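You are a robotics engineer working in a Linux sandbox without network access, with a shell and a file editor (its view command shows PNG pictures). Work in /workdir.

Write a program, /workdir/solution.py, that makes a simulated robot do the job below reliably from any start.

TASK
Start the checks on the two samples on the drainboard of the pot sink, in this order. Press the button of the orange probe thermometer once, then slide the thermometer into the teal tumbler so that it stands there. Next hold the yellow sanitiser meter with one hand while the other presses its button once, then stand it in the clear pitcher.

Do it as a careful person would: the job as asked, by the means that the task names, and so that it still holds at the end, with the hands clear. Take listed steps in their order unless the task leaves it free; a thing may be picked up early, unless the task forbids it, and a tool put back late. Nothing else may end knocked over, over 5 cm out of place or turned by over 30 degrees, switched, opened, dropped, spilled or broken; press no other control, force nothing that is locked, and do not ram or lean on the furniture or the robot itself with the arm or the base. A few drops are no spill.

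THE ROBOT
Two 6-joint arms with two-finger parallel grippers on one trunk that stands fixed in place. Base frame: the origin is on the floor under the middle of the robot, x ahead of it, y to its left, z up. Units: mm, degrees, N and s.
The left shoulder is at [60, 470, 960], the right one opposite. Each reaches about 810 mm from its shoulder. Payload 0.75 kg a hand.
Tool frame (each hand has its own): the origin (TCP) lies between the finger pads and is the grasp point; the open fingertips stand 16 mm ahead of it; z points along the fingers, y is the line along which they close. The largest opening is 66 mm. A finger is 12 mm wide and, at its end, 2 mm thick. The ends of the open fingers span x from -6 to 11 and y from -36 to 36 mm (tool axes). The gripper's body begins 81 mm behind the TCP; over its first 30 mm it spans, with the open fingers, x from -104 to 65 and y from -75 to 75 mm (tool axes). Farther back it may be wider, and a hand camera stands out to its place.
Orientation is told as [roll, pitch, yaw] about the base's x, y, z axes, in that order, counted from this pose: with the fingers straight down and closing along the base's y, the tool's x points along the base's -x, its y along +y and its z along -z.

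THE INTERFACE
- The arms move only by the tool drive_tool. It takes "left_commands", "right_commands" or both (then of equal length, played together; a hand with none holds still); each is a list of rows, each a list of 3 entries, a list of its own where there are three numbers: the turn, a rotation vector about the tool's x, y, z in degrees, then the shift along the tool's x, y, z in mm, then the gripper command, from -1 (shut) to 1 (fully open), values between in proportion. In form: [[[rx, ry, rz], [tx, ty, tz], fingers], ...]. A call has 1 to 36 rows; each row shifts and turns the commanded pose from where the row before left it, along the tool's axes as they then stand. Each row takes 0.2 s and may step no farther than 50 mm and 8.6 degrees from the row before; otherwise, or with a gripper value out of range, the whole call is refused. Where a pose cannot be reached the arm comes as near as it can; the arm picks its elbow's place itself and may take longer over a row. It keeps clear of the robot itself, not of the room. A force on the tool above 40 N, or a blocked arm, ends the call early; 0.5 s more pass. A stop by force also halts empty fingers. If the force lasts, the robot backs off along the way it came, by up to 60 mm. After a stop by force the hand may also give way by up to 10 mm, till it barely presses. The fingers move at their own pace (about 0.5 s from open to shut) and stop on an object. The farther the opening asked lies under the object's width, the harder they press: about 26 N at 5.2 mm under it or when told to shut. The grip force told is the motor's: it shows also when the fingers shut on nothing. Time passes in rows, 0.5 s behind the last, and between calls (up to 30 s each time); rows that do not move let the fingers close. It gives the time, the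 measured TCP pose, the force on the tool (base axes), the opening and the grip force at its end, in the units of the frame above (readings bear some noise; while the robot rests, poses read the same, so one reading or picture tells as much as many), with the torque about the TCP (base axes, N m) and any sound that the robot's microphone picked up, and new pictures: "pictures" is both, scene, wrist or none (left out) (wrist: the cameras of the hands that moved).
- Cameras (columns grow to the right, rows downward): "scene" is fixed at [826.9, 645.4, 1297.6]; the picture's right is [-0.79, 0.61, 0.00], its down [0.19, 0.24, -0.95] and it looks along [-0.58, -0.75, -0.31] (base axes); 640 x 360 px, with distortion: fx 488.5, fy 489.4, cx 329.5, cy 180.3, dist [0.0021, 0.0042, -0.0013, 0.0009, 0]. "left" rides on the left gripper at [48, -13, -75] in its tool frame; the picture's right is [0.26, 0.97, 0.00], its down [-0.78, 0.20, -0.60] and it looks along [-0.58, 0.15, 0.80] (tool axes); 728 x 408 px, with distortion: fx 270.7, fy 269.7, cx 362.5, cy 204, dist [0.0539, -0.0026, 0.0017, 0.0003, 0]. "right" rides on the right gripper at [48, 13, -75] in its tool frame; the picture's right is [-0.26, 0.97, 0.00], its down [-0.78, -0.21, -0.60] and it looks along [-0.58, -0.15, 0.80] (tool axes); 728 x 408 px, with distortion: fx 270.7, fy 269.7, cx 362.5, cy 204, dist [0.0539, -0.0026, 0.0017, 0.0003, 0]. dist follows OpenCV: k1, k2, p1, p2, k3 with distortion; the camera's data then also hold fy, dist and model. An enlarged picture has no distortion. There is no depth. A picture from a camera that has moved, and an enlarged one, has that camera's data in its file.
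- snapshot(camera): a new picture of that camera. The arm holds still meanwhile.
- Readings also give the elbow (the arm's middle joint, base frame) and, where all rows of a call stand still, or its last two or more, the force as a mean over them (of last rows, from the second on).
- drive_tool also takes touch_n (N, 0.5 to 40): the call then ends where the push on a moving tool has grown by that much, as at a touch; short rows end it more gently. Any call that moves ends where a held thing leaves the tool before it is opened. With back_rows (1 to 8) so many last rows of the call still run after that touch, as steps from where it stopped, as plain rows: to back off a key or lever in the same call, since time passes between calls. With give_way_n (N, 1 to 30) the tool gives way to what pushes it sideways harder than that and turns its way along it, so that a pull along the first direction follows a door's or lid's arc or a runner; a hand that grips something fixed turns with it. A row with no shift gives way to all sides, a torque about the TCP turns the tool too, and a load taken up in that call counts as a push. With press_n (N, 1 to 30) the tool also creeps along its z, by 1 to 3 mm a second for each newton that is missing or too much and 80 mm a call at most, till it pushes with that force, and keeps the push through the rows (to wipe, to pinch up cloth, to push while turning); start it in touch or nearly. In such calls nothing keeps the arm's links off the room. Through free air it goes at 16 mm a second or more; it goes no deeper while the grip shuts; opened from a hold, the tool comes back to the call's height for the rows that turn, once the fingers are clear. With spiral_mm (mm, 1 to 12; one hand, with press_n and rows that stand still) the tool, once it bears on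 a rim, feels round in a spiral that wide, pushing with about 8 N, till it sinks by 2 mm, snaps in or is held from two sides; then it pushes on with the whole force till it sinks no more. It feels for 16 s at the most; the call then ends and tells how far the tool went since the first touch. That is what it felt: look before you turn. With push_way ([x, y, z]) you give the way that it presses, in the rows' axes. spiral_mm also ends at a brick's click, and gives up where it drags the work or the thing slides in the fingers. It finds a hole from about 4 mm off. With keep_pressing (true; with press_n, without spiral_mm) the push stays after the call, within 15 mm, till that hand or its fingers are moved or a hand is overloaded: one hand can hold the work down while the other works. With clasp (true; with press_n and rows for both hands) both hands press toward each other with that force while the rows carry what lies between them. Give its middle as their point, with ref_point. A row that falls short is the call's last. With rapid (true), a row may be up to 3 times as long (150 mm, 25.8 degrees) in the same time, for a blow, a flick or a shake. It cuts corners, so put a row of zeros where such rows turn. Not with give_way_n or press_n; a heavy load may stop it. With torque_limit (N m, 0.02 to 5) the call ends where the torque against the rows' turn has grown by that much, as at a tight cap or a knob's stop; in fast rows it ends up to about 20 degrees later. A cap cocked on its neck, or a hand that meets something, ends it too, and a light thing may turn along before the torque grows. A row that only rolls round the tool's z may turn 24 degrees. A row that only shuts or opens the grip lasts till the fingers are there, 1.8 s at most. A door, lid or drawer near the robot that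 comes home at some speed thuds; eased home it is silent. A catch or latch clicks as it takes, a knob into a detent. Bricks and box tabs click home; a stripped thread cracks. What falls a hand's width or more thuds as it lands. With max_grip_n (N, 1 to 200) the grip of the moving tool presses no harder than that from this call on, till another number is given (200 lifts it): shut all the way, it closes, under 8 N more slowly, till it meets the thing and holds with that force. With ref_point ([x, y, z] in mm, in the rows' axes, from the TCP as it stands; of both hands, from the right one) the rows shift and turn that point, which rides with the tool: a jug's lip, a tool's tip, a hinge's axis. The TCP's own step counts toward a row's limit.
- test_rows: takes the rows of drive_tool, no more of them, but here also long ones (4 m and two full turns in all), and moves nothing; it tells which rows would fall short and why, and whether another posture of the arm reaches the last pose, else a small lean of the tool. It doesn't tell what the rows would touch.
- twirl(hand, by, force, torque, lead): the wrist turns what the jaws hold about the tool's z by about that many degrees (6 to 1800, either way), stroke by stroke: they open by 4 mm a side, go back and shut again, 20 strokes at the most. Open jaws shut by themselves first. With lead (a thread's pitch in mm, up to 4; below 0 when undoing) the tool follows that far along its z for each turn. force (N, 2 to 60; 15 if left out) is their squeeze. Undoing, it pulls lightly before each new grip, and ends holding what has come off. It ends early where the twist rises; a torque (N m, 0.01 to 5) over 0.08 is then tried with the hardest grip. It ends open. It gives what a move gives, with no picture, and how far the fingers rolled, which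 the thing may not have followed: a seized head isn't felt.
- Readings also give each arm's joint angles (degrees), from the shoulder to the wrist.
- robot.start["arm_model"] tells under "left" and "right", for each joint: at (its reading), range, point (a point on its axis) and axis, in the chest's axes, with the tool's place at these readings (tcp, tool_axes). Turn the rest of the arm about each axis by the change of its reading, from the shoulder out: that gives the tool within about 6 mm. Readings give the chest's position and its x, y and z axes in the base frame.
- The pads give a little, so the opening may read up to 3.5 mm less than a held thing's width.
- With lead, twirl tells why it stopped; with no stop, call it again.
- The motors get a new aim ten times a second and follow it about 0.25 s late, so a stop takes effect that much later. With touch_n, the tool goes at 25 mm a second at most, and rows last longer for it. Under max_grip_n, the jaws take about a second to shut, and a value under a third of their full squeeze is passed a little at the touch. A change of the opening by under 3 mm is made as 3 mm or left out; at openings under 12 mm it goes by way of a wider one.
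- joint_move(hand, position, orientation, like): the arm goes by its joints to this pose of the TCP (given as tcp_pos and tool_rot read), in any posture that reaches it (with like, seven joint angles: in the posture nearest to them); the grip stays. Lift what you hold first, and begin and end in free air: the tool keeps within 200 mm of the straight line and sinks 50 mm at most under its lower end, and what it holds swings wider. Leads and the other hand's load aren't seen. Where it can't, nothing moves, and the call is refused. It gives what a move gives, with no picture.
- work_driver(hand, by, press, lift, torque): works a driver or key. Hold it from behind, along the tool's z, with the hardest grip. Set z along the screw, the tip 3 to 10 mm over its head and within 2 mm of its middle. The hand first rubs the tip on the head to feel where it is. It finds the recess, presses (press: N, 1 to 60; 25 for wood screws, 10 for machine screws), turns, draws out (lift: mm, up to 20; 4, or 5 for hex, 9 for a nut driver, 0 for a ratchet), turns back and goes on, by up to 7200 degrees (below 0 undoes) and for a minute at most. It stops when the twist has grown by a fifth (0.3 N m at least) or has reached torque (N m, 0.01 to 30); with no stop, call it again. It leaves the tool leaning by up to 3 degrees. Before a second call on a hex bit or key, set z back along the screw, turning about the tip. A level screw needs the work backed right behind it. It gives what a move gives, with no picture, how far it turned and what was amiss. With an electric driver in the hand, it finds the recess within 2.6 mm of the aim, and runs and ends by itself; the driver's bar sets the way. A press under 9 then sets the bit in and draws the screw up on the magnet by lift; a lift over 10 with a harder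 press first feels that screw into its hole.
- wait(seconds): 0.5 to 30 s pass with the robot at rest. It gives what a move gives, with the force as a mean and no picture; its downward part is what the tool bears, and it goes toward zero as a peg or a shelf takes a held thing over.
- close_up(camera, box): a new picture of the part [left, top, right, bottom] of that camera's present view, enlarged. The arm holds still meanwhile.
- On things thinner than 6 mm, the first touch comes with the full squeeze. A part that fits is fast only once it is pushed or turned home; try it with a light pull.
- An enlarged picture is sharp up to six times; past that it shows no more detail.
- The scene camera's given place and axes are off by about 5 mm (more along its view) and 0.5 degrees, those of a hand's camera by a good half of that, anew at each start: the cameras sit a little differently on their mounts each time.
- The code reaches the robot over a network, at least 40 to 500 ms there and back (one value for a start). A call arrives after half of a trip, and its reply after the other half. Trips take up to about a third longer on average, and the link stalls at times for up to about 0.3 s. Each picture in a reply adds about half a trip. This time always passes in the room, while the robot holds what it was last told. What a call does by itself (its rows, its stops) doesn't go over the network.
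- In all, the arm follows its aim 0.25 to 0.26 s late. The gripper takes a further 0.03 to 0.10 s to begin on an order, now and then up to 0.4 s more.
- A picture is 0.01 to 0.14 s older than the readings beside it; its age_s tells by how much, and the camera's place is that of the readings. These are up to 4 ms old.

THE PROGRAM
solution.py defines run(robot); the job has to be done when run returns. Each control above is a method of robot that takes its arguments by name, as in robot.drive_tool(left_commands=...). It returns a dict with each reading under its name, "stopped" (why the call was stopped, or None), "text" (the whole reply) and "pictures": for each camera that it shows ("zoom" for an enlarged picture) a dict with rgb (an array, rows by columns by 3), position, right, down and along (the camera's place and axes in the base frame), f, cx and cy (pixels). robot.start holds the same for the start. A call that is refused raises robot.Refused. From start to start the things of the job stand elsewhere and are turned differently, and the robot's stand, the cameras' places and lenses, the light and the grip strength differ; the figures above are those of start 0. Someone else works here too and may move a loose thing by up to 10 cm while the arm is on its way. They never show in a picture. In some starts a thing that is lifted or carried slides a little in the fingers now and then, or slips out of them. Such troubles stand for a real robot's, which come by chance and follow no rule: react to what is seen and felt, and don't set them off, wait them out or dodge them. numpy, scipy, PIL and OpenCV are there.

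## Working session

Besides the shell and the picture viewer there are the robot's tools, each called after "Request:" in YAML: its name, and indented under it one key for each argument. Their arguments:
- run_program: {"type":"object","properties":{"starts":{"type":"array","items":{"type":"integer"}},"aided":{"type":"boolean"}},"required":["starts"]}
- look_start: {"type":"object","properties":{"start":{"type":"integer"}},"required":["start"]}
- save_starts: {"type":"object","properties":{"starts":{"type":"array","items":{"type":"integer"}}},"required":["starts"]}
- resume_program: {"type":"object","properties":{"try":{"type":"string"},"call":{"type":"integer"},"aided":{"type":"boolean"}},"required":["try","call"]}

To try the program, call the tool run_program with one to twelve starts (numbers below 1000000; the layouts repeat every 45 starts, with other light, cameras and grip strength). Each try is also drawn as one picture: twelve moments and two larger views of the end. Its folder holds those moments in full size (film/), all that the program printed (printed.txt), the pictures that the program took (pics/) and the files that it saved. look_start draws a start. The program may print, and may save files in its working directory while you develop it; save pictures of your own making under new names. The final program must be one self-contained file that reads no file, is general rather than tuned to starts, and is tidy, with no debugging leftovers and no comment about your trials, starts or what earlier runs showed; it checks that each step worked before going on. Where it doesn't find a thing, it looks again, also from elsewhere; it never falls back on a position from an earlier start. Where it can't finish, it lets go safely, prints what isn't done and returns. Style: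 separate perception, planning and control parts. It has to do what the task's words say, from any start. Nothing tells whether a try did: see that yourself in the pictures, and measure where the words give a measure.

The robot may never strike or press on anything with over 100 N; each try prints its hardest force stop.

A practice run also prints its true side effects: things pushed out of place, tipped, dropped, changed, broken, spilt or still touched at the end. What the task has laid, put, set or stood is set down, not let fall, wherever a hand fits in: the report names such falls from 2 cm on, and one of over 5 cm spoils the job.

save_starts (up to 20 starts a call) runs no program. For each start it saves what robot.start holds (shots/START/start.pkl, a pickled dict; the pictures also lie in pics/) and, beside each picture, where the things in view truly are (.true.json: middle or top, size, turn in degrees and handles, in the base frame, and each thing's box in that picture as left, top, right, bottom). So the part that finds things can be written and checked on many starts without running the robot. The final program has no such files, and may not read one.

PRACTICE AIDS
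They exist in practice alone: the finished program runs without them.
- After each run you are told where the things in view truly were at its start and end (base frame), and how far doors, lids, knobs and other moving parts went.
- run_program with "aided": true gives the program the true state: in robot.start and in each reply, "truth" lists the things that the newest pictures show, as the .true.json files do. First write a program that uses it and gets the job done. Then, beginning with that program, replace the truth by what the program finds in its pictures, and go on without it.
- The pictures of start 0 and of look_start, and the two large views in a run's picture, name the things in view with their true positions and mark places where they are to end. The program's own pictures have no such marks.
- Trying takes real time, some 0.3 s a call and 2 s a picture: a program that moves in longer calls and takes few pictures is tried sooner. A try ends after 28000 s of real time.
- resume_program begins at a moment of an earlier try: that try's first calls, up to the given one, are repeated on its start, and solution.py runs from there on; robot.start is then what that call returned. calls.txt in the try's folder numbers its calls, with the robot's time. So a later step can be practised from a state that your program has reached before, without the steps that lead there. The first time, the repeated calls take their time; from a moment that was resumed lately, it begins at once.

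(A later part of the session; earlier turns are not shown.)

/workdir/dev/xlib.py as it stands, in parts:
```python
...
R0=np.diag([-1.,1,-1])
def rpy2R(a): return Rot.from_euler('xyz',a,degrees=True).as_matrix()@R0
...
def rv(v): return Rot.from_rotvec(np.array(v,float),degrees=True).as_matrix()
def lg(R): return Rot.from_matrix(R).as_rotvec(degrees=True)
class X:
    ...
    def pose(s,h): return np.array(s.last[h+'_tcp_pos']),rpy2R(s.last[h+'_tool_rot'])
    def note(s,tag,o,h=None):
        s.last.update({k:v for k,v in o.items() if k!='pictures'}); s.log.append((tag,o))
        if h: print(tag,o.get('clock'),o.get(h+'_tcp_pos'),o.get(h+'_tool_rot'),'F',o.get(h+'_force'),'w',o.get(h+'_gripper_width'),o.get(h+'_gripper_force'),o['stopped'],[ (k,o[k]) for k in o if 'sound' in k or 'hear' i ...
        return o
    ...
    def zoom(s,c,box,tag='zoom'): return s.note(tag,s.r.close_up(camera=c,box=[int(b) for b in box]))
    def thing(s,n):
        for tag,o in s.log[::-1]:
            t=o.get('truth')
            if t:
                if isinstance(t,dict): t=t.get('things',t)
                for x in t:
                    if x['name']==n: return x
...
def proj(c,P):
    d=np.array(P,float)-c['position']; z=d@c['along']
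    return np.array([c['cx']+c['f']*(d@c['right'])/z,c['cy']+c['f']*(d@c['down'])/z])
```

View /workdir/dev/m.png

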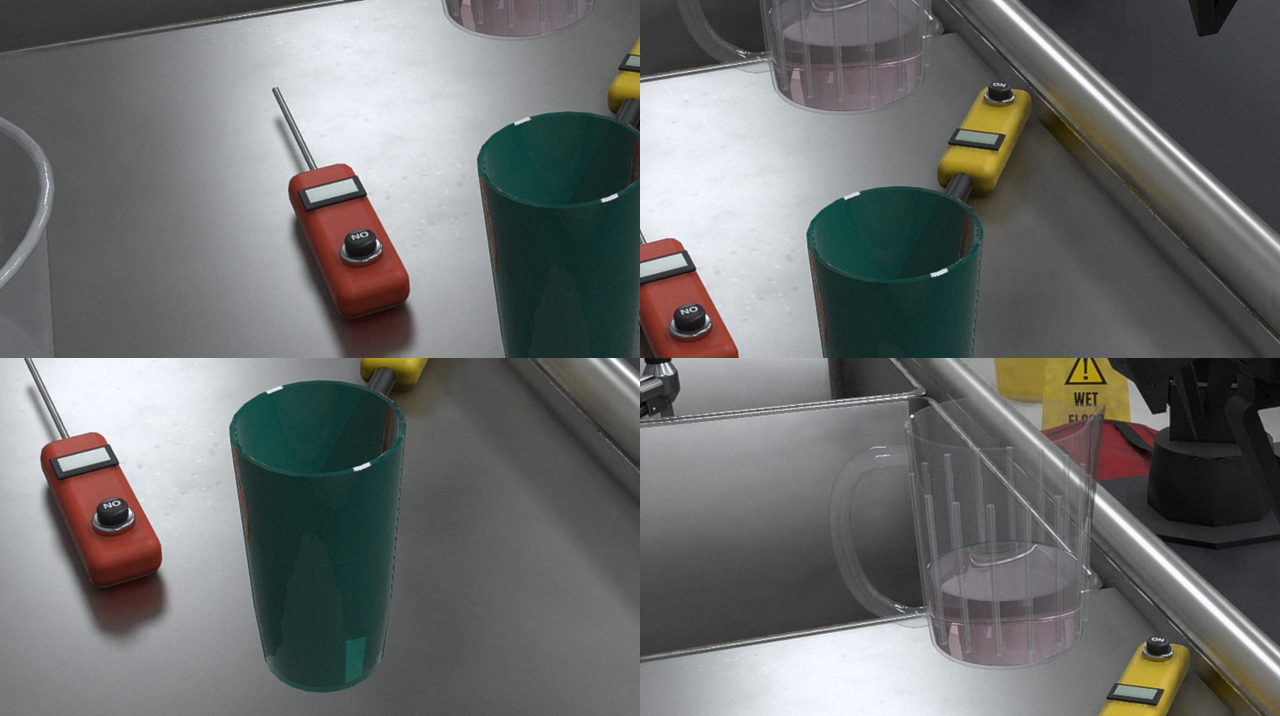

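View /workdir/dev/m2.png

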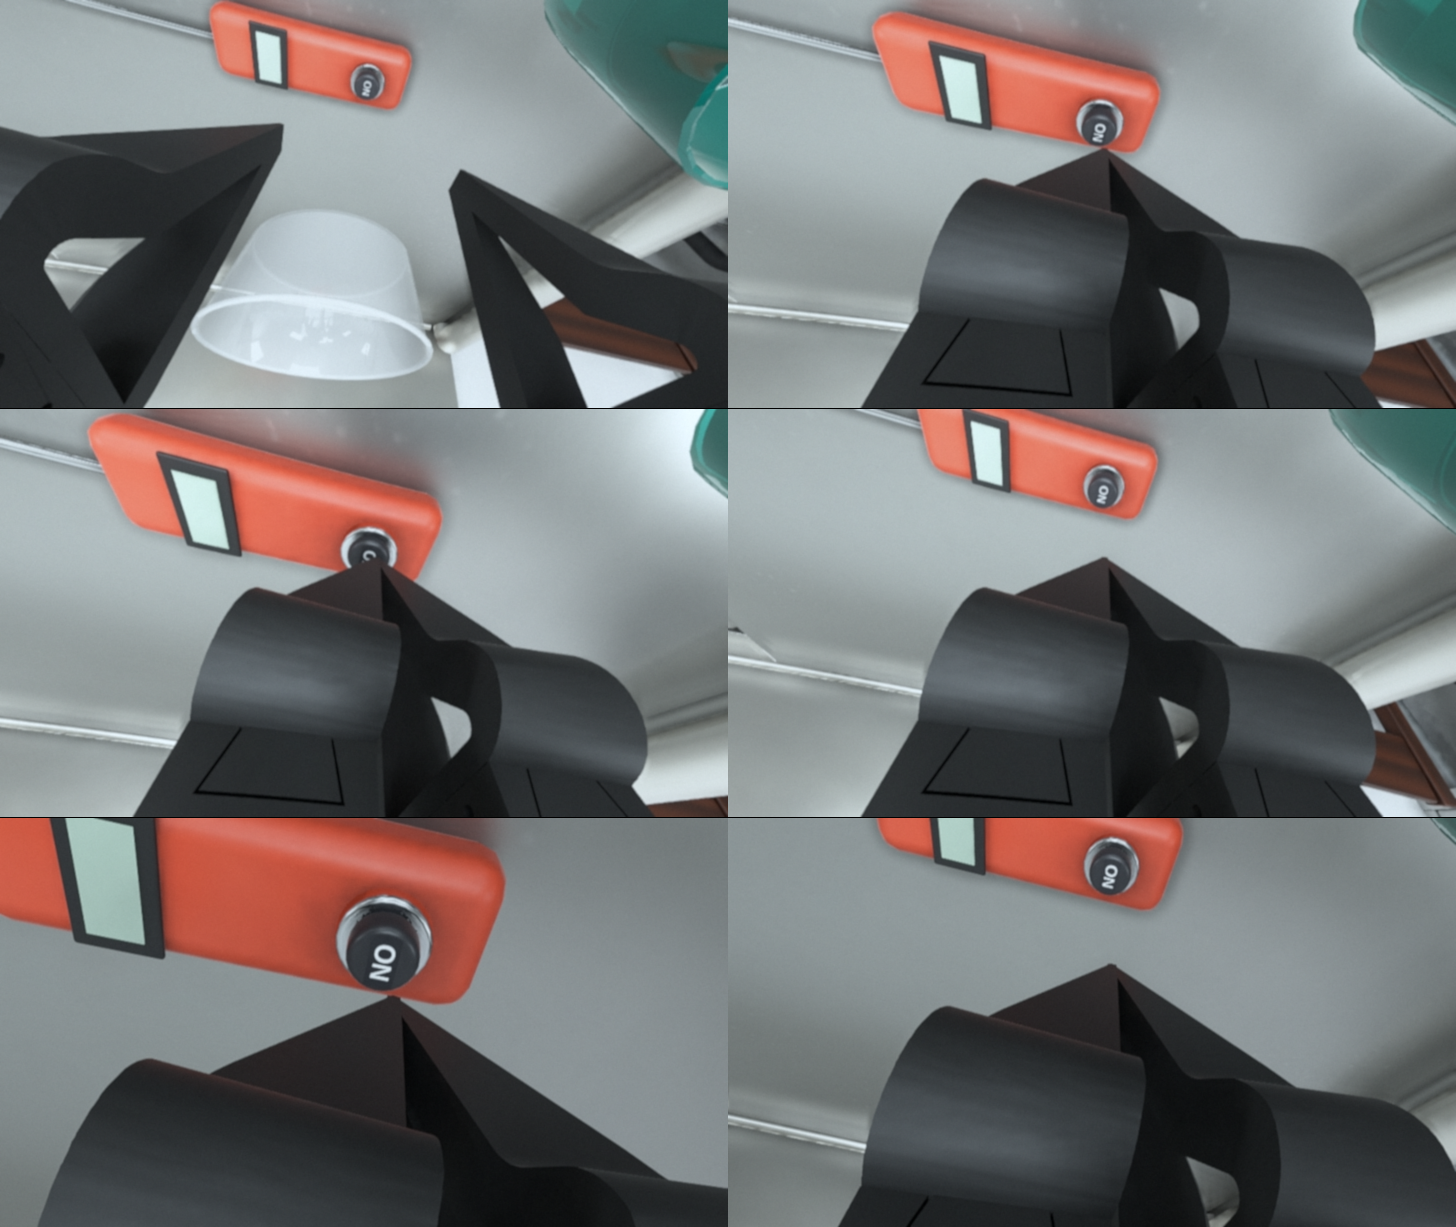

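```bash
cd /workdir; cat >> dev/xlib.py <<'E'
def Rz(a): c,s=np.cos(a),np.sin(a); return np.array([[c,-s,0],[s,c,0],[0,0,1.]])
def Ry(a): c,s=np.cos(a),np.sin(a); return np.array([[c,0,s],[0,1.,0],[-s,0,c]])
SIDE={'left':1,'right':-1}
def q6(a): return np.delete(np.array(a,float),2)
def fk(h,q,full=False):
    m=SIDE[h]; a=np.radians(q); S=np.array([60,470.*m,960])
    A=Rz(-m*a[0]); B=A@Ry(a[1]); E=S+B@[60,0,300]; C=B@Ry(a[2]); W=E+C@[0,0,300]
    D=C@Rz(-m*a[3]); F=D@Ry(a[4]); T=F@Rz(-m*a[5])
    if full: return W+T[:,2]*200,T,[S,S,E,W,W,W],[-m*A[:,2],B[:,1],C[:,1],-m*C[:,2],D[:,1],-m*F[:,2]]
    return W+T[:,2]*200,T
def ik(h,p,R):
    m=SIDE[h]; W=p-R[:,2]*200-[60,470.*m,960]; az=np.arctan2(W[1],W[0]); r=np.hypot(*W[:2]); d=np.linalg.norm(W)
    L1=np.hypot(60,300); off=np.arctan2(60,300); c=(d*d-L1*L1-9e4)/(2*L1*300)
    if abs(c)>1: return []
    b=np.arccos(c); u=np.arctan2(r,W[2])-np.arctan2(300*np.sin(b),L1+300*np.cos(b))
    a1,a2=u-off,b+off
    M=(Rz(az)@Ry(a1+a2)).T@R; out=[]
    for sg in (1,-1):
        t=sg*np.arccos(np.clip(M[2,2],-1,1)); f=np.arctan2(sg*M[1,2],sg*M[0,2]); g=np.arctan2(sg*M[2,1],-sg*M[2,0])
        out.append(np.degrees([-m*az,a1,a2,-m*f,t,-m*g]))
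    return out
E
cat > dev/t1.py <<'E'
import sys; sys.path.insert(0,'dev')
from xlib import *
np.set_printoptions(precision=1,suppress=True,linewidth=200)
log=pickle.load(open('runs/003_start4/log.pkl','rb'))
for tag,o in log[:18]:
    if 'left_joint angles' not in o: print(tag,list(o)); continue
    for h in ('left','right'):
        p,R=fk(h,q6(o[h+'_joint angles'])); print(h,p-o[h+'_tcp_pos'],lg(R.T@rpy2R(o[h+'_tool_rot'])),ik(h,p,R)[0]-q6(o[h+'_joint angles']),end=' | ')
    print()
print([ (k,v) for k,v in log[8][1].items() if k not in('text','truth','pictures')])
for s in range(0,35,4):
    d=pickle.load(open(f'shots/{s}/start.pkl','rb')); print(d['chest position'],d['arm_model']['left']['point'][1],[ (c,d['pictures'][c]['f'],d['pictures'][c]['rgb'].shape,d['pictures'][c]['model'],list(d['pictures'][c]['dist'])[:2]) for c in ('scene','left')])
    for h in ('left','right'):
        c=d['pictures'][h]; R=rpy2R(d[h+'_tool_rot']); print('   ',R.T@(c['position']-d[h+'_tcp_pos']),(R.T@c['along'])*100,(R.T@c['right'])*100,end='')
    print()
E
python3 dev/t1.py
```

```text
left [-0.1 -0.1 -0.5] [ 0.1 -0.1 -0. ] [ 0.  0. -0.  0.  0.  0.] | right [-0.4  0.7 -0.1] [-0.  -0.1  0.1] [ 0.  0. -0. -0.  0.  0.] | 
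z_probe thermometer ['stopped', 'text', '2.98 times; it has an f, cx and cy of its own', 'truth', 'pictures']
z_sanitiser meter ['stopped', 'text', '2.99 times; it has an f, cx and cy of its own', 'truth', 'pictures']
z_tumbler ['stopped', 'text', '2.99 times; it has an f, cx and cy of its own', 'truth', 'pictures']
z_pitcher ['stopped', 'text', '2.99 times; it has an f, cx and cy of its own', 'truth', 'pictures']
left [ 0.1 -0.3 -0.1] [-0.  -0.1 -0. ] [ 0.  0. -0. -0.  0.  0.] | right [ 0.4  0.3 -0.1] [-0.  0. -0.] [ 0.  0. -0. -0.  0.  0.] | 
left [ 0.2 -0.  -0.2] [0.1 0.  0. ] [ 0.  0. -0. -0.  0.  0.] | right [0.5 0.6 0. ] [ 0.1  0.1 -0. ] [ 0.  0. -0. -0.  0.  0.] | 
left [-0.  -0.5 -0.5] [ 0.  -0.  -0.1] [ 0.  0. -0. -0.  0.  0.] | right [0.5 0.6 0. ] [ 0.1  0.1 -0. ] [ 0.  0. -0. -0.  0.  0.] | 
left [-0.5 -0.2 -0.4] [ 0.  -0.  -0.1] [-0. -0.  0.  0. -0. -0.] | right [-0.   0.6 -0.5] [ 0.  -0.1  0. ] [ 0.  0. -0.  0.  0.  0.] | 
left [ 0.1 -0.4 -0.5] [-0.  -0.1 -0. ] [ 0. -0.  0.  0. -0.  0.] | right [-0.   0.6 -0.5] [ 0.  -0.1  0. ] [ 0.  0. -0.  0.  0.  0.] | 
left [ 0.4  0.3 -1.1] [ 0.  -0.1 -0. ] [ 0.  0. -0.  0.  0. -0.] | right [-0.1  0.6 -0.4] [ 0.  -0.1  0. ] [ 0.  0. -0.  0.  0.  0.] | 
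left [ 0.1  0.1 -0.4] [-0. -0.  0.] [ 0. -0.  0.  0. -0.  0.] | right [-0.1  0.6 -0.4] [-0.1 -0.1  0. ] [ 0.  0. -0.  0.  0.  0.] | 
left [ 0.4 -0.2 -0.7] [ 0.1 -0.1 -0.1] [ 0.  0. -0. -0.  0. -0.] | right [-0.1  0.6 -0.4] [-0.1 -0.1  0. ] [ 0.  0. -0.  0.  0.  0.] | 
left [ 0.5  0.4 -0.4] [-0.  0. -0.] [ 0. -0.  0. -0. -0.  0.] | right [-0.1  0.6 -0.4] [-0.1 -0.1  0. ] [ 0.  0. -0.  0.  0.  0.] | 
zoom ['stopped', 'text', '2.06 times; it has an f, cx and cy of its own', 'truth', 'pictures']
left [ 0.3 -0.4 -0.1] [-0.   0.1 -0.1] [ 0.  0. -0.  0.  0. -0.] | right [-0.1  0.6 -0.4] [-0.1 -0.1  0. ] [ 0.  0. -0.  0.  0.  0.] | 
left [ 0.3  0.2 -0.5] [0. 0. 0.] [-0.  0. -0.  0.  0. -0.] | right [-0.2  0.6 -0.4] [-0.1 -0.1  0. ] [ 0.  0. -0.  0.  0.  0.] | 
left [-0.1 -0.4 -0.7] [ 0.  -0.  -0.1] [ 0.  0. -0. -0.  0.  0.] | right [-0.2  0.6 -0.4] [-0.1 -0.1  0. ] [ 0.  0. -0.  0.  0.  0.] | 
[('stopped', None), ('clock', 4.7), ('left_tcp_pos', [420.5, 119.9, 1122.3]), ('left_tool_rot', [-0.3, -6.2, 0.0]), ('left_force', [-7.9, 8.4, -5.7]), ('left_wrist_torque', [-0.32, -0.14, -0.04]), ('left_gripper_width', 66.0), ('left_gripper_force', 0.1), ('left_joint angles', [45.9, 40.2, 0.0, 15.2, -4.9, 120.0, 43.2]), ('left_elbow', [227.0, 298.3, 1150.9]), ('left hand out of reach, approached as far as the arm can', 'row 5 (row 5: the arm is stretched; short by 7.0 mm and 0.0 degrees)'), ('right_tcp_pos', [283.7, -61.3, 1081.8]), ('right_tool_rot', [-0.7, 0.4, 0.1]), ('right_force', [1.1, 2.5, 2.0]), ('right_wrist_torque', [-0.22, 0.05, -0.05]), ('right_gripper_width', 66.0), ('right_gripper_force', 0.0), ('right_joint angles', [61.3, 24.3, 0.0, 51.7, 0.1, 104.8, 61.2]), ('right_elbow', [145.0, -314.0, 1209.1]), ("left joints allow a turn about the tool's z of", [210.0, -130.0]), ('chest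 position', [-0.1, 0.1, 959.9]), ('chest axes', [[1.0, 0.0, 0.0], [0.0, 1.0, 0.0], [0.0, 0.0, 1.0]])]
[0.1, -0.0, 960.1] [60.0, 470.0, 0.0] [('scene', 488.5, (360, 640, 3), 'radial', [np.float64(0.0021), np.float64(0.0042)]), ('left', 270.7, (408, 728, 3), 'radial', [np.float64(0.0539), np.float64(-0.0026)])]
    [ 48.1 -11.5 -75.5] [-57.6  15.3  80.3] [25.4 96.7 -0.2]    [ 47.7  11.7 -74.6] [-57.5 -15.3  80.4] [-25.7  96.6  -0.1]
[-0.1, 0.1, 959.9] [60.0, 470.0, 0.0] [('scene', 435.4, (360, 640, 3), 'radial', [np.float64(0.0021), np.float64(0.0042)]), ('left', 270.7, (408, 728, 3), 'radial', [np.float64(0.0539), np.float64(-0.0026)])]
    [ 49.2 -13.7 -75.6] [-57.6  15.4  80.3] [25.6 96.7 -0.2]    [ 48.5  14.  -74.8] [-57.5 -15.2  80.4] [-25.6  96.7   0. ]
[-0.0, -0.1, 959.9] [60.0, 470.0, 0.0] [('scene', 488.5, (360, 640, 3), 'radial', [np.float64(0.0021), np.float64(0.0042)]), ('left', 270.7, (408, 728, 3), 'radial', [np.float64(0.0539), np.float64(-0.0026)])]
    [ 48.6 -14.  -75.3] [-57.6  15.1  80.3] [25.6 96.7  0.2]    [ 48.9  13.7 -74.7] [-57.7 -15.4  80.2] [-25.6  96.7   0.2]
[0.0, -0.1, 960.0] [60.0, 470.0, 0.0] [('scene', 488.5, (360, 640, 3), 'radial', [np.float64(0.0021), np.float64(0.0042)]), ('left', 270.7, (408, 728, 3), 'radial', [np.float64(0.0539), np.float64(-0.0026)])]
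    [ 47.5 -12.4 -75.2] [-57.8  15.3  80.2] [25.6 96.7  0. ]    [ 48.5  11.9 -74.5] [-57.8 -15.1  80.2] [-25.5  96.7  -0.1]
[-0.0, -0.0, 960.2] [60.0, 470.0, 0.0] [('scene', 475.0, (360, 640, 3), 'radial', [np.float64(0.0021), np.float64(0.0042)]), ('left', 270.7, (408, 728, 3), 'radial', [np.float64(0.0539), np.float64(-0.0026)])]
    [ 49.3 -12.1 -75.5] [-57.7  15.2  80.2] [25.7 96.6  0.2]    [ 47.2  12.9 -74.5] [-57.7 -15.2  80.3] [-25.5  96.7   0. ]
[0.0, -0.0, 960.1] [60.0, 470.0, 0.0] [('scene', 452.5, (360, 640, 3), 'radial', [np.float64(0.0021), np.float64(0.0042)]), ('left', 270.7, (408, 728, 3), 'radial', [np.float64(0.0539), np.float64(-0.0026)])]
    [ 47.8 -14.  -75.2] [-57.6  15.3  80.3] [25.7 96.6  0. ]    [ 49.2  13.2 -74.7] [-57.6 -15.2  80.3] [-25.5  96.7  -0. ]
[-0.1, -0.1, 959.9] [60.0, 470.0, 0.0] [('scene', 481.0, (360, 640, 3), 'radial', [np.float64(0.0021), np.float64(0.0042)]), ('left', 270.7, (408, 728, 3), 'radial', [np.float64(0.0539), np.float64(-0.0026)])]
    [ 48.6 -13.8 -75.2] [-57.7  15.2  80.3] [25.5 96.7  0.1]    [ 49.   13.6 -74.8] [-57.7 -15.4  80.2] [-25.6  96.7   0.2]
[0.1, 0.0, 960.0] [60.0, 470.0, 0.0] [('scene', 488.5, (360, 640, 3), 'radial', [np.float64(0.0021), np.float64(0.0042)]), ('left', 270.7, (408, 728, 3), 'radial', [np.float64(0.0539), np.float64(-0.0026)])]
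    [ 48.4 -11.5 -75.4] [-57.7  15.2  80.3] [25.7 96.6  0.2]    [ 47.2  12.3 -75. ] [-57.6 -15.3  80.3] [-25.5  96.7   0.1]
[0.1, 0.1, 960.0] [60.0, 470.0, 0.0] [('scene', 488.5, (360, 640, 3), 'radial', [np.float64(0.0021), np.float64(0.0042)]), ('left', 270.7, (408, 728, 3), 'radial', [np.float64(0.0539), np.float64(-0.0026)])]
    [ 49.4 -12.7 -75.3] [-57.6  15.2  80.3] [25.6 96.7  0. ]    [ 47.7  13.4 -74.7] [-57.6 -15.3  80.3] [-25.8  96.6  -0.1]
```

```bash
cd /workdir; cat >> dev/xlib.py <<'E'
class Y(X):
    def __init__(s,robot):
        super().__init__(robot); s.cmd={h:s.pose(h) for h in SIDE}; s.rec=[]
    def q(s,h): return q6(s.last[h+'_joint angles'])
    def ikn(s,h,p,R,near=None):
        near=s.q(h) if near is None else near
        return min(ik(h,np.array(p,float),R),key=lambda q:np.abs(q-near).sum())
    def path(s,h,poses,tag='path',**kw):
        rows=[]; p,R=s.cmd[h]
        for p1,R1 in poses:
            rows.append([list(map(float,lg(R.T@R1))),list(map(float,R.T@(p1-p))),float(s.g[h])]); p,R=p1,R1
        for i in range(0,len(rows),36):
            o=s.note(tag,s.r.drive_tool(**{h+'_commands':rows[i:i+36]},**kw),h)
        s.cmd[h]=(p,R); s.rec.append((h,s.ikn(h,p,R),s.ikn(h,*s.pose(h)),p,s.pose(h)[0],o[h+'_force'],o[h+'_wrist_torque'],o['stopped']))
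        if [k for k in o if 'reach' in k]: print(o['text'])
        return o
    def lin(s,h,p,R=None,step=25,turn=5,**kw):
        p0,Ra=s.cmd[h]; R=Ra if R is None else R; p=np.array(p,float); w=lg(Ra.T@R)
        n=int(max(1,np.ceil(np.linalg.norm(p-p0)/step),np.ceil(np.linalg.norm(w)/turn)))
        return s.path(h,[(p0+(p-p0)*i/n,Ra@rv(w*i/n)) for i in range(1,n+1)],**kw)
    def jnt(s,h,q,step=25,turn=6,**kw):
        q0=s.ikn(h,*s.cmd[h]); P=[fk(h,q0+(q-q0)*t) for t in np.linspace(0,1,41)]
        m=max(max(np.linalg.norm(a[0]-b[0])/step,np.linalg.norm(lg(a[1].T@b[1]))/turn) for a,b in zip(P,P[1:]))
        n=int(max(1,np.ceil(m*40)))
        return s.path(h,[fk(h,q0+(q-q0)*i/n) for i in range(1,n+1)],**kw)
    def save(s): pickle.dump(s.log,open('log.pkl','wb')); pickle.dump(s.rec,open('rec.pkl','wb'))
def outward(h,p,tilt,roll=0,dyaw=0):
    az=np.arctan2(p[1]-470*SIDE[h],p[0]-60)+np.radians(dyaw)
    return Rz(az)@Ry(-np.radians(tilt))@R0@Rz(np.radians(roll))
E
cat > dev/e2.py <<'E'
def run(robot):
    x=Y(robot); rng=np.random.default_rng(1)
    try:
        x.lin('right',[280,-150,1150]); x.lin('right',[250,-400,1150])
        h='left'
        x.lin(h,x.cmd[h][0]+[0,0,60])
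        for i in range(14):
            while 1:
                p=np.array([rng.uniform(350,650),rng.uniform(-50,250),rng.uniform(1110,1170)])
                R=outward(h,p,rng.uniform(10,70),rng.uniform(-90,90),rng.uniform(-20,20)); Q=ik(h,p,R)
                if Q and 45<Q[0][2]<130 and Q[0][4]<115: break
            x.jnt(h,Q[0],tag='big')
            for k in range(5):
                d=rng.normal(size=3); d*=rng.choice([2,4,8,16])/np.linalg.norm(d)
                x.lin(h,x.cmd[h][0]+d,step=8,tag='small')
    finally: x.save()
E
cat dev/xlib.py dev/e2.py > solution.py
cat > dev/t2.py <<'E'
import pickle,numpy as np,cv2
for c,box in (('left',(250,100,300,170)),('right',(425,100,475,170))):
    ims=[]
    for s in range(24):
        im=pickle.load(open(f'shots/{s}/start.pkl','rb'))['pictures'][c]['rgb'][box[1]:box[3],box[0]:box[2],::-1]
        im=cv2.resize(im,None,fx=3,fy=3,interpolation=cv2.INTER_NEAREST); im[::30]=255; im[:,::30]=255; ims.append(im)
    M=np.vstack([np.hstack(ims[:12]),np.hstack(ims[12:])]) if c=='left' else np.vstack([M,np.hstack(ims[:12])])
cv2.imwrite('dev/m.png',M)
E
python3 dev/t2.py
```

```text
(no output)
```

Request:
run_program:
  starts: [4]

```text
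start 4: the program ran to its end; ended at 122 s after 87 calls; force stops 0; side effects: none; picture: runs/004_start4/film.png
truly, at the start (base frame, mm): probe thermometer on key middle [548.0, 145.0, 922.0], slid to -0.0 (shut 0.0, open 4.0); probe thermometer middle [557.0, 53.0, 904.0], turned 5.0 degrees; teal cup top [471.0, 249.0, 897.0], turned -35.0 degrees; sanitiser meter middle [361.0, 42.0, 904.0], turned 143.0 degrees; sanitiser meter on key middle [303.0, -35.0, 922.0], slid to -0.0 (shut 0.0, open 4.0); pitcher middle [412.0, -143.0, 977.0], turned 0.0 degrees; tumbler middle [471.0, 249.0, 956.0], turned -35.0 degrees
truly, at the end (base frame, mm): probe thermometer on key middle [548.0, 145.0, 922.0], slid to -0.0 (shut 0.0, open 4.0); probe thermometer middle [557.0, 53.0, 904.0], turned 5.0 degrees; teal cup top [471.0, 249.0, 897.0], turned -35.0 degrees; sanitiser meter middle [361.0, 42.0, 904.0], turned 143.0 degrees; sanitiser meter on key middle [303.0, -35.0, 922.0], slid to -0.0 (shut 0.0, open 4.0); tumbler middle [471.0, 249.0, 956.0], turned -35.0 degrees; pitcher middle [412.0, -143.0, 977.0], turned 0.0 degrees; round tub middle [800.0, 167.0, 947.0], turned -90.0 degrees
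truly, parts that move: probe thermometer on key slides from 0 (shut) to 4 (open) mm: -0 at the start, -0 to -0 on the way, -0 at the end; sanitiser meter on key slides from 0 (shut) to 4 (open) mm: -0 at the start, -0 to -0 on the way, -0 at the end
1, -10.3] w 66.0 0.1 None []
small 85.1 [361.1, 1.9, 1125.3] [34.4, -12.2, -135.6] F [4.1, -4.7, -2.2] w 66.0 0.1 None []
small 85.9 [364.4, 2.1, 1134.7] [35.5, -12.3, -135.8] F [-10.6, 13.5, -11.9] w 66.0 0.1 None []
big 88.2 [378.6, 135.6, 1134.4] [8.7, -5.7, -91.0] F [-1.0, 1.6, -9.7] w 66.0 0.2 None []
small 89.4 [375.8, 142.9, 1124.2] [8.9, -5.8, -90.6] F [15.5, -17.7, 12.9] w 66.0 0.1 None []
small 90.2 [375.9, 143.2, 1123.1] [8.9, -5.8, -90.6] F [15.2, -17.7, 13.4] w 66.0 0.1 None []
small 91.2 [369.2, 138.5, 1145.9] [10.0, -7.0, -90.7] F [-12.9, 15.9, -15.7] w 66.0 0.2 None []
small 92.3 [383.5, 139.9, 1150.6] [10.1, -6.9, -90.5] F [-15.9, 16.5, -17.1] w 66.0 0.0 None []
small 93.1 [382.7, 140.6, 1152.8] [10.0, -6.8, -90.5] F [-16.0, 16.7, -16.7] w 66.0 0.0 None []
big 98.7 [526.3, 237.1, 1126.6] [-58.4, -8.5, 53.3] F [16.1, -7.8, 5.6] w 66.0 0.0 None []
small 99.5 [525.9, 241.3, 1127.0] [-58.6, -8.2, 53.5] F [15.8, -7.9, 5.2] w 66.0 0.0 None []
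small 100.2 [526.1, 242.9, 1127.8] [-58.7, -8.2, 53.6] F [15.5, -7.2, 4.1] w 66.0 0.1 None []
small 101.2 [522.6, 240.4, 1124.2] [-58.5, -8.2, 53.7] F [16.8, -5.0, 4.8] w 66.0 0.1 None []
small 102.0 [520.9, 236.1, 1124.5] [-58.6, -8.2, 53.7] F [11.2, -3.5, 3.2] w 66.0 0.1 None []
small 102.8 [520.9, 235.7, 1124.9] [-58.8, -8.2, 53.6] F [1.4, -1.2, -0.2] w 66.0 0.1 None []
big 108.9 [370.9, -22.9, 1128.4] [38.8, -23.7, -130.3] F [-12.6, 17.7, -11.9] w 66.0 0.0 None []
small 110.1 [369.3, -21.1, 1124.9] [37.7, -23.3, -130.2] F [12.1, -19.2, 7.1] w 66.0 0.0 None []
small 110.9 [368.0, -20.3, 1124.0] [37.3, -23.2, -130.1] F [-2.5, 2.8, -7.9] w 66.0 0.1 None []
small 111.7 [367.9, -20.2, 1127.2] [37.4, -23.2, -130.1] F [-4.7, 7.1, -10.0] w 66.0 0.0 None []
small 112.4 [367.8, -21.1, 1135.7] [38.1, -23.4, -130.4] F [-8.6, 12.1, -10.7] w 66.0 0.0 None []
small 113.6 [355.2, -28.7, 1136.2] [37.9, -23.3, -130.4] F [9.7, -13.4, 8.3] w 66.0 0.1 None []
big 116.9 [468.1, 147.5, 1111.2] [4.5, -29.6, -50.2] F [16.9, -13.2, 7.5] w 66.0 0.0 None []
small 118.1 [474.8, 144.0, 1120.8] [4.5, -31.0, -50.1] F [-16.9, 12.2, -12.9] w 66.0 0.1 None []
small 119.0 [479.2, 140.6, 1116.2] [4.4, -30.7, -50.0] F [-16.4, 11.5, -11.2] w 66.0 0.1 None []
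small 120.0 [492.1, 131.0, 1123.3] [4.5, -30.9, -50.2] F [-18.6, 13.2, -13.3] w 66.0 0.1 None []
small 121.0 [495.5, 136.3, 1120.1] [4.3, -30.5, -49.9] F [10.4, -8.8, 10.1] w 66.0 0.1 None []
small 121.7 [495.1, 136.7, 1115.1] [4.2, -30.1, -49.8] F [14.2, -11.9, 11.2] w 66.0 0.1 None []
```

View /workdir/dev/m.png

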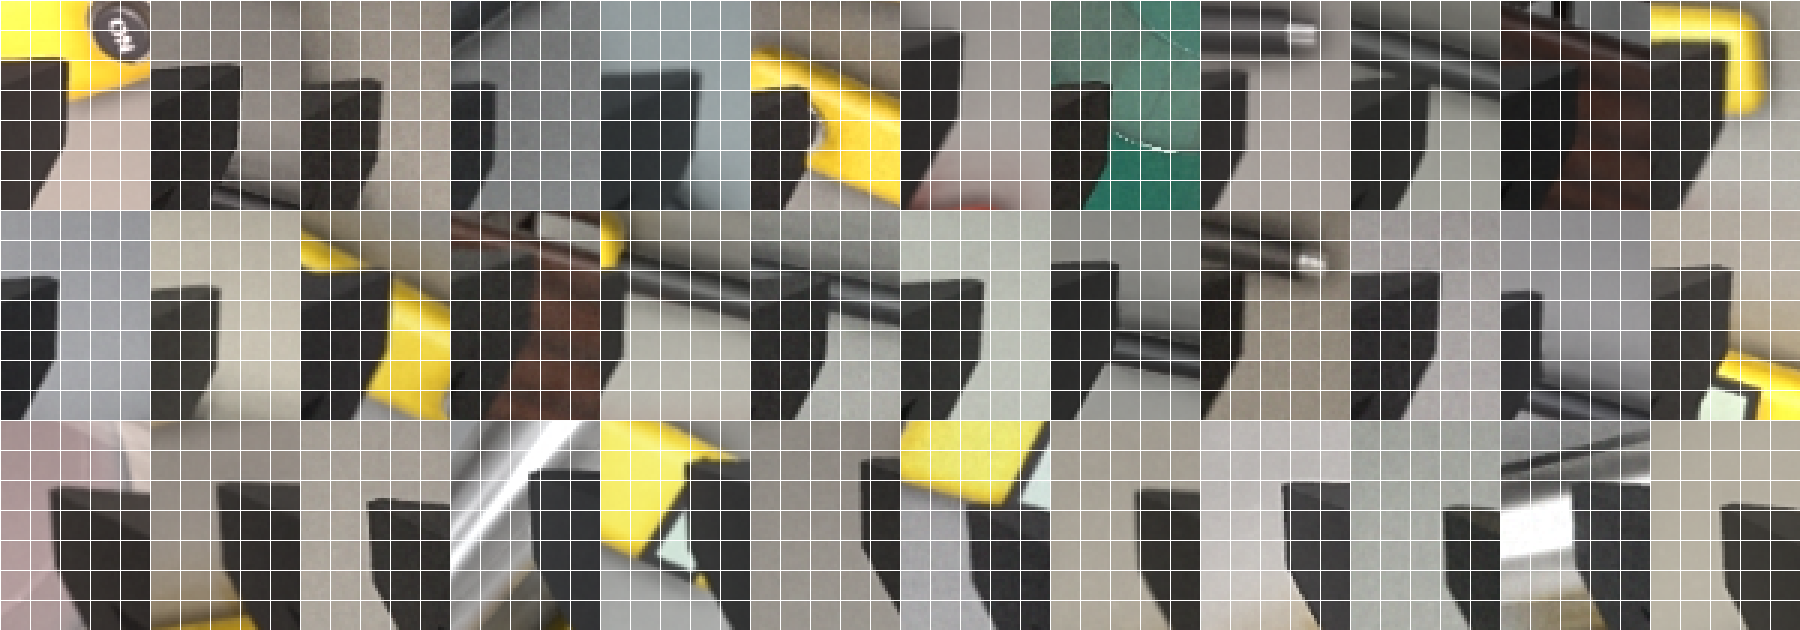

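```bash
cd /workdir; cat > dev/t3.py <<'E'
import sys; sys.path.insert(0,'dev')
from xlib import *
np.set_printoptions(precision=2,suppress=True,linewidth=200)
rec=pickle.load(open(sys.argv[1]+'/rec.pkl','rb'))
prev=None; D=[];E=[]
for i,(h,qc,qm,pc,pm,F,T,st) in enumerate(rec):
    if h!='left': continue
    p,R,pts,ax=fk(h,qm,True)
    tau=np.array([np.cross(a,(p-o)/1000)@F+a@T for o,a in zip(pts,ax)])
    if prev is not None and i<32: print('dq',np.clip(qc-prev,-9,9),'err',qm-qc,'tau',tau,(pm-pc).round())
    if prev is not None: D.append(qc-prev); E.append(np.r_[qm-qc,tau,qm])
    prev=qc
D=np.array(D);E=np.array(E)
import matplotlib
E
python3 dev/t3.py runs/004_start4
```

```text
dq [-9. -9.  9.  9. -9. -9.] err [ 0.37  1.18 -0.12 -0.68  0.14  1.07] tau [-0.09  1.13 -3.67  0.1  -1.43 -0.  ] [  1.  -4. -10.]
dq [-0.12 -0.35  0.21  0.23  0.17 -0.26] err [ 0.31  1.42 -0.27 -0.19 -0.04  0.51] tau [-0.17  1.25 -3.79  0.04 -1.64 -0.06] [  3.  -4. -10.]
dq [-0.2  -0.02  0.33  1.53 -0.2  -1.61] err [ 0.3   1.36 -0.29 -0.42  0.1   0.7 ] tau [ 0.08  0.89 -4.12  0.04 -1.57 -0.1 ] [  3.  -4. -10.]
dq [ 1.85 -0.21 -2.15 -9.    1.62  9.  ] err [-0.34  1.29  0.62  0.65 -0.08 -0.32] tau [-0.38  4.72  4.16 -0.06  1.21  0.06] [  3.   1. -16.]
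dq [ 0.34  0.07  0.04 -1.29 -0.18  1.39] err [-0.34  1.18  0.48  0.28  0.15 -0.05] tau [-0.73  4.24  4.05 -0.08  1.32  0.06] [  3.   1. -15.]
dq [ 0.07 -0.03 -0.35 -0.63  0.36  0.66] err [-0.23  1.24  0.58 -0.13 -0.08  0.31] tau [-0.13  4.65  4.52 -0.02  1.44  0.08] [  3.   1. -15.]
dq [ 9.  9. -9. -9.  9. -9.] err [-0.36 -0.28 -0.17  0.31  0.21  0.19] tau [-0.86  1.75  4.19 -0.16  2.99  0.01] [1. 2. 3.]
dq [ 1.09 -2.28  5.97 -0.23 -3.61  1.28] err [-0.25  1.57 -0.56  0.22  0.4  -0.29] tau [-0.3  -1.45 -6.46 -0.24 -4.89 -0.03] [  3.  -2. -10.]
dq [ 0.04 -0.42  0.52 -0.01 -0.09  0.04] err [-0.24  1.66 -0.61  0.23  0.26 -0.26] tau [-0.32 -1.69 -6.72 -0.23 -4.93 -0.01] [  4.  -3. -10.]
dq [-0.25 -0.11  0.04  0.06  0.05 -0.24] err [ 0.02  1.6  -0.56  0.18  0.29 -0.02] tau [ 0.98 -1.45 -6.59  0.27 -4.97  0.  ] [  2.  -4. -10.]
dq [ 0.09 -0.95  1.7  -0.02 -0.74  0.14] err [-0.11  1.66 -0.68  0.19  0.44 -0.16] tau [ 0.14 -1.6  -6.47 -0.04 -4.66  0.03] [  3.  -3. -10.]
dq [ 0.06 -0.46  0.66 -0.01 -0.2   0.07] err [-0.11  1.71 -0.75  0.09  0.45 -0.17] tau [ 0.01 -1.89 -6.43 -0.11 -4.43 -0.05] [  3.  -3. -10.]
dq [-3.05  9.   -0.93 -9.   -9.   -6.82] err [ 0.24 -0.32 -0.25  0.39  1.5  -0.04] tau [-1.07  2.02  6.19  0.47  4.61  0.14] [-4.  1.  1.]
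dq [ 0.51  3.76 -7.32  0.4   3.55 -0.74] err [-0.07 -0.54  0.57 -0.08 -0.01  0.27] tau [-1.95  2.95  6.76  0.15  4.7   0.05] [-1.  2.  2.]
dq [ 1.03 -2.14  1.63 -0.77  0.79  1.02] err [-0.17  1.57 -0.06  0.04 -0.33 -0.01] tau [ 1.13 -0.98 -6.13 -0.16 -5.23  0.04] [  4.  -3. -16.]
dq [ 1.23  2.32 -5.81 -0.29  3.7   0.09] err [-0.18 -0.71  1.07  0.06 -0.39 -0.05] tau [-1.99  3.07  6.99  0.25  5.11  0.04] [-0.  3.  0.]
dq [-0.07  0.16  0.07  0.01 -0.24  0.01] err [-0.11 -0.6   0.43  0.02  0.17 -0.06] tau [-1.19  1.91  5.19  0.26  4.07  0.02] [-1.  3.  3.]
dq [ 0.38  1.28 -3.47  0.11  2.2  -0.39] err [-0.14 -0.46  0.5  -0.13 -0.07  0.25] tau [-1.23  3.33  7.25  0.45  5.52  0.07] [0. 3. 1.]
dq [-9. -9.  9.  9. -9.  9.] err [ 0.12  1.13 -0.55 -0.26  0.56  0.42] tau [ 0.16  0.98 -3.64  0.14 -1.69 -0.07] [ 2. -3. -6.]
dq [-1.95 -0.04 -2.45  1.93  2.99 -2.42] err [ 0.06  0.98  0.52 -0.15  0.21  0.46] tau [ 0.81  4.01  3.92 -0.17  1.12 -0.05] [  1.  -1. -12.]
dq [-0.25  1.22 -0.08  1.36 -0.97 -1.54] err [ 0.09 -0.25  0.51 -0.09  0.7   0.42] tau [ 0.91  0.97  3.1  -0.16  1.81 -0.09] [-4.  1. -4.]
dq [ 0.48 -0.61  0.57 -0.95 -0.13  1.12] err [-0.19  0.37 -0.08  0.12  0.61  0.24] tau [-0.78  0.3  -1.58  0.06 -0.67  0.08] [ 0.  0. -4.]
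dq [ 1.05 -2.43  3.48 -1.24 -1.35  1.53] err [-0.38  1.09 -0.56  0.34  0.67 -0.14] tau [-1.28  0.13 -4.28  0.12 -2.04  0.07] [ 4. -0. -5.]
dq [-1.24 -1.4  -1.46  0.21  3.11 -0.42] err [ 0.13  0.86  0.78 -0.15 -0.05  0.52] tau [ 0.6   3.82  4.01 -0.19  1.14 -0.03] [  0.  -1. -13.]
dq [ 5.52  9.   -9.   -9.    9.   -9.  ] err [-0.47 -0.9   1.05  0.54 -0.47 -0.08] tau [-0.45  2.97  6.54 -0.18  4.29 -0.  ] [-1.  3.  2.]
dq [ 0.22  0.96 -1.81 -0.07  0.85  0.23] err [-0.49 -0.57  0.41  0.45  0.01 -0.27] tau [-0.06  2.88  6.68 -0.03  4.56 -0.01] [-0.  4.  2.]
dq [ 2.16  0.87 -1.96 -0.66  1.07  2.02] err [-0.49 -0.61  0.72  0.51 -0.29 -0.45] tau [-0.57  3.17  7.02 -0.22  4.83 -0.02] [-0.  3.  1.]
dq [-0.16  0.73 -0.74  0.05  0.02 -0.15] err [-0.34 -0.64  0.61  0.46 -0.15 -0.31] tau [ 0.25  3.66  7.21  0.14  4.81 -0.01] [-1.  3.  2.]
dq [ 0.49 -0.46  0.96 -0.15 -0.5   0.45] err [-0.38 -0.21 -0.24  0.48  0.27 -0.35] tau [-0.16 -2.39 -2.44  0.03 -0.78 -0.03] [0. 2. 3.]Traceback (most recent call last):
  File "/workdir/dev/t3.py", line 14, in <module>
    import matplotlib
ModuleNotFoundError: No module named 'matplotlib'
```

```bash
cd /workdir; cat > dev/e3.py <<'E'
def camR(h,along,down):
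    m=SIDE[h]; a=np.array([-.576,.152*m,.803]); r=np.array([.256*m,.967,0]); r-=a*(r@a)/(a@a); a/=np.linalg.norm(a); r/=np.linalg.norm(r); C=np.c_[r,np.cross(a,r),a]
    along=np.array(along,float); along/=np.linalg.norm(along); d=np.array(down,float); d-=along*(d@along); d/=np.linalg.norm(d)
    return np.c_[np.cross(d,along),d,along]@C.T
def view(x,h,target,dist,along,down,tag,zoom=None):
    R=camR(h,along,down); a=np.array(along,float); a/=np.linalg.norm(a)
    R=rv(np.cross(R[:,2],a)*0)@R
    cam=np.array(target)-a*dist
    d=np.array(down,float); d-=a*(d@a); d/=np.linalg.norm(d)
    cam=cam+d*dist*.38
    p=cam-R@[48,-13*SIDE[h],-75]; q=x.ikn(h,p,R); print(tag,p,q)
    o=x.jnt(h,q,tag=tag,pictures='wrist')
    if zoom:
        u=proj(o['pictures'][h],target); x.zoom(h,[max(0,u[0]-zoom),max(0,u[1]-zoom*.56),u[0]+zoom,u[1]+zoom*.56],tag+'_z')
def run(robot):
    x=Y(robot); sc=robot.start['pictures']['scene']
    try:
        x.lin('right',[250,-200,1170]); x.lin('right',[250,-500,1170])
        h='left'
        x.lin(h,x.cmd[h][0]+[0,0,90])
        for roll,g in ((90,1),(0,1),(0,-1),(90,-1)):
            p=np.array([520,250,1150.]); R=outward(h,p,90,roll); x.g[h]=g
            x.jnt(h,x.ikn(h,p,R),tag='pose')
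            u=proj(sc,p-R[:,2]*90); x.zoom('scene',[u[0]-110,u[1]-62,u[0]+110,u[1]+62],'grip')
        x.g[h]=1
        th=np.array(x.thing('probe thermometer')['centre']); me=np.array(x.thing('sanitiser meter')['centre'])
        view(x,h,th,280,[0,0,-1],[1,-.2,0],'th',150)
        view(x,h,me,280,[0,0,-1],[1,-.2,0],'me',150)
        view(x,h,x.thing('tumbler')['centre'],250,[0,0,-1],[1,-.4,0],'tu',150)
        view(x,h,th,330,[.7,-.2,-1],[1,-.2,0],'th2',130)
        view(x,h,me,330,[.5,-.2,-1],[1,-.2,0],'me2',130)
        view(x,h,x.thing('pitcher')['centre'],330,[.5,-.7,-.6],[1,-1,1],'pi2',200)
        x.jnt(h,x.ikn(h,np.array([300,700,1200]),R0@Ry(.5)))
        h='right'
        view(x,h,x.thing('pitcher')['centre'],300,[0,0,-1],[1,.4,0],'pi',200)
        x.lin(h,[250,-500,1200])
        for n in ['probe thermometer','sanitiser meter','tumbler','pitcher']:
            t=x.thing(n); u=proj(sc,t['centre']); x.zoom('scene',[u[0]-100,u[1]-60,u[0]+100,u[1]+60],'z_'+n)
    finally: x.save()
E
cat dev/xlib.py dev/e3.py > solution.py
```

```text
(no output)
```

Request:
run_program:
  starts: [10]
  aided: true

```text
start 10: the program crashed; ended at 12 s after 5 calls; force stops 0; side effects: none; picture: runs/005_start10/film.png
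truly, at the start (base frame, mm): probe thermometer on key middle [572.0, 123.0, 922.0], slid to -0.0 (shut 0.0, open 4.0); probe thermometer middle [555.0, 32.0, 904.0], turned -11.0 degrees; sanitiser meter middle [433.0, 41.0, 904.0], turned 180.0 degrees; sanitiser meter on key middle [433.0, -55.0, 922.0], slid to -0.0 (shut 0.0, open 4.0); pitcher middle [538.0, -228.0, 977.0], turned -8.0 degrees; tumbler middle [471.0, 233.0, 956.0], turned 118.0 degrees; glass rinser star middle [480.0, 1110.0, 909.0], slid to -0.0 (shut 0.0, open 8.0)
truly, at the end (base frame, mm): probe thermometer on key middle [572.0, 123.0, 922.0], slid to -0.0 (shut 0.0, open 4.0); probe thermometer middle [555.0, 32.0, 904.0], turned -11.0 degrees; sanitiser meter middle [433.0, 41.0, 904.0], turned 180.0 degrees; sanitiser meter on key middle [433.0, -55.0, 922.0], slid to -0.0 (shut 0.0, open 4.0); tumbler middle [471.0, 233.0, 956.0], turned 118.0 degrees; round tub middle [853.0, 130.0, 947.0], turned -90.0 degrees; pitcher middle [538.0, -228.0, 977.0], turned -8.0 degrees
truly, parts that move: probe thermometer on key slides from 0 (shut) to 4 (open) mm: -0 at the start, -0 to -0 on the way, -0 at the end; sanitiser meter on key slides from 0 (shut) to 4 (open) mm: -0 at the start, -0 to -0 on the way, -0 at the end; glass rinser star slides from 0 (shut) to 8 (open) mm: -0 at the start, -0 to -0 on the way, -0 at the end
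path 1.6 [251.8, -196.1, 1160.3] [-1.6, 1.4, 0.0] F [-0.6, 0.4, -8.8] w 66.0 0.1 None []
path 4.7 [251.9, -502.2, 1167.1] [0.6, 0.9, 0.2] F [8.0, -0.1, 8.1] w 66.0 0.1 None []
path 6.2 [311.7, 730.3, 1161.6] [-1.1, 1.3, 0.0] F [-10.5, -11.6, -12.5] w 66.0 0.0 None []
pose 11.5 [574.5, 348.5, 1116.8] [72.2, -6.5, -101.1] F [15.9, -4.4, 2.2] w 66.0 0.1 None []
clock: 11.5
left_tcp_pos: [574.5, 348.5, 1116.8]
left_tool_rot: [72.2, -6.5, -101.1]
left_force: [15.9, -4.4, 2.2]
left_wrist_torque: [0.09, 0.41, 0.08]
left_gripper_width: 66.0
left_gripper_force: 0.1
left_joint angles: [13.4, -1.7, 0.0, 108.0, -10.0, 1.5, -73.2]
left_elbow: [109.0, 457.9, 1262.1]
left hand out of reach, approached as far as the arm can: row 23 (row 23: the arm can't take that pose from this posture; short by 16.0 mm and 3.0 degrees)
right_tcp_pos: [250.8, -503.2, 1166.6]
right_tool_rot: [0.6, 1.0, 0.0]
right_force: [5.1, 0.3, 4.3]
right_wrist_torque: [-0.09, -0.03, -0.03]
right_gripper_width: 66.0
right_gripper_force: 0.1
right_joint angles: [-10.3, -26.6, 0.0, 94.8, 0.5, 112.9, -10.2]
right_elbow: [-20.0, -456.2, 1254.9]
left joints allow a turn about the tool's z of: [200.0, -310.0]
chest position: [-0.0, -0.1, 959.9]
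chest axes: [[1.0, 0.0, 0.0], [0.0, 1.0, 0.0], [0.0, 0.0, 1.0]]
Traceback (most recent call last):
  File "solution.py", line 121, in run
    u=proj(sc,p-R[:,2]*90); x.zoom('scene',[u[0]-110,u[1]-62,u[0]+110,u[1]+62],'grip')
                            ~~~~~~^^^^^^^^^^^^^^^^^^^^^^^^^^^^^^^^^^^^^^^^^^^^^^^^^^^^
  File "solution.py", line 36, in zoom
    def zoom(s,c,box,tag='zoom'): return s.note(tag,s.r.close_up(camera=c,box=[int(b) for b in box]))
                                                    ~~~~~~~~~~~~^^^^^^^^^^^^^^^^^^^^^^^^^^^^^^^^^^^^
Refused: 382 is not a number from 0 to 360
```

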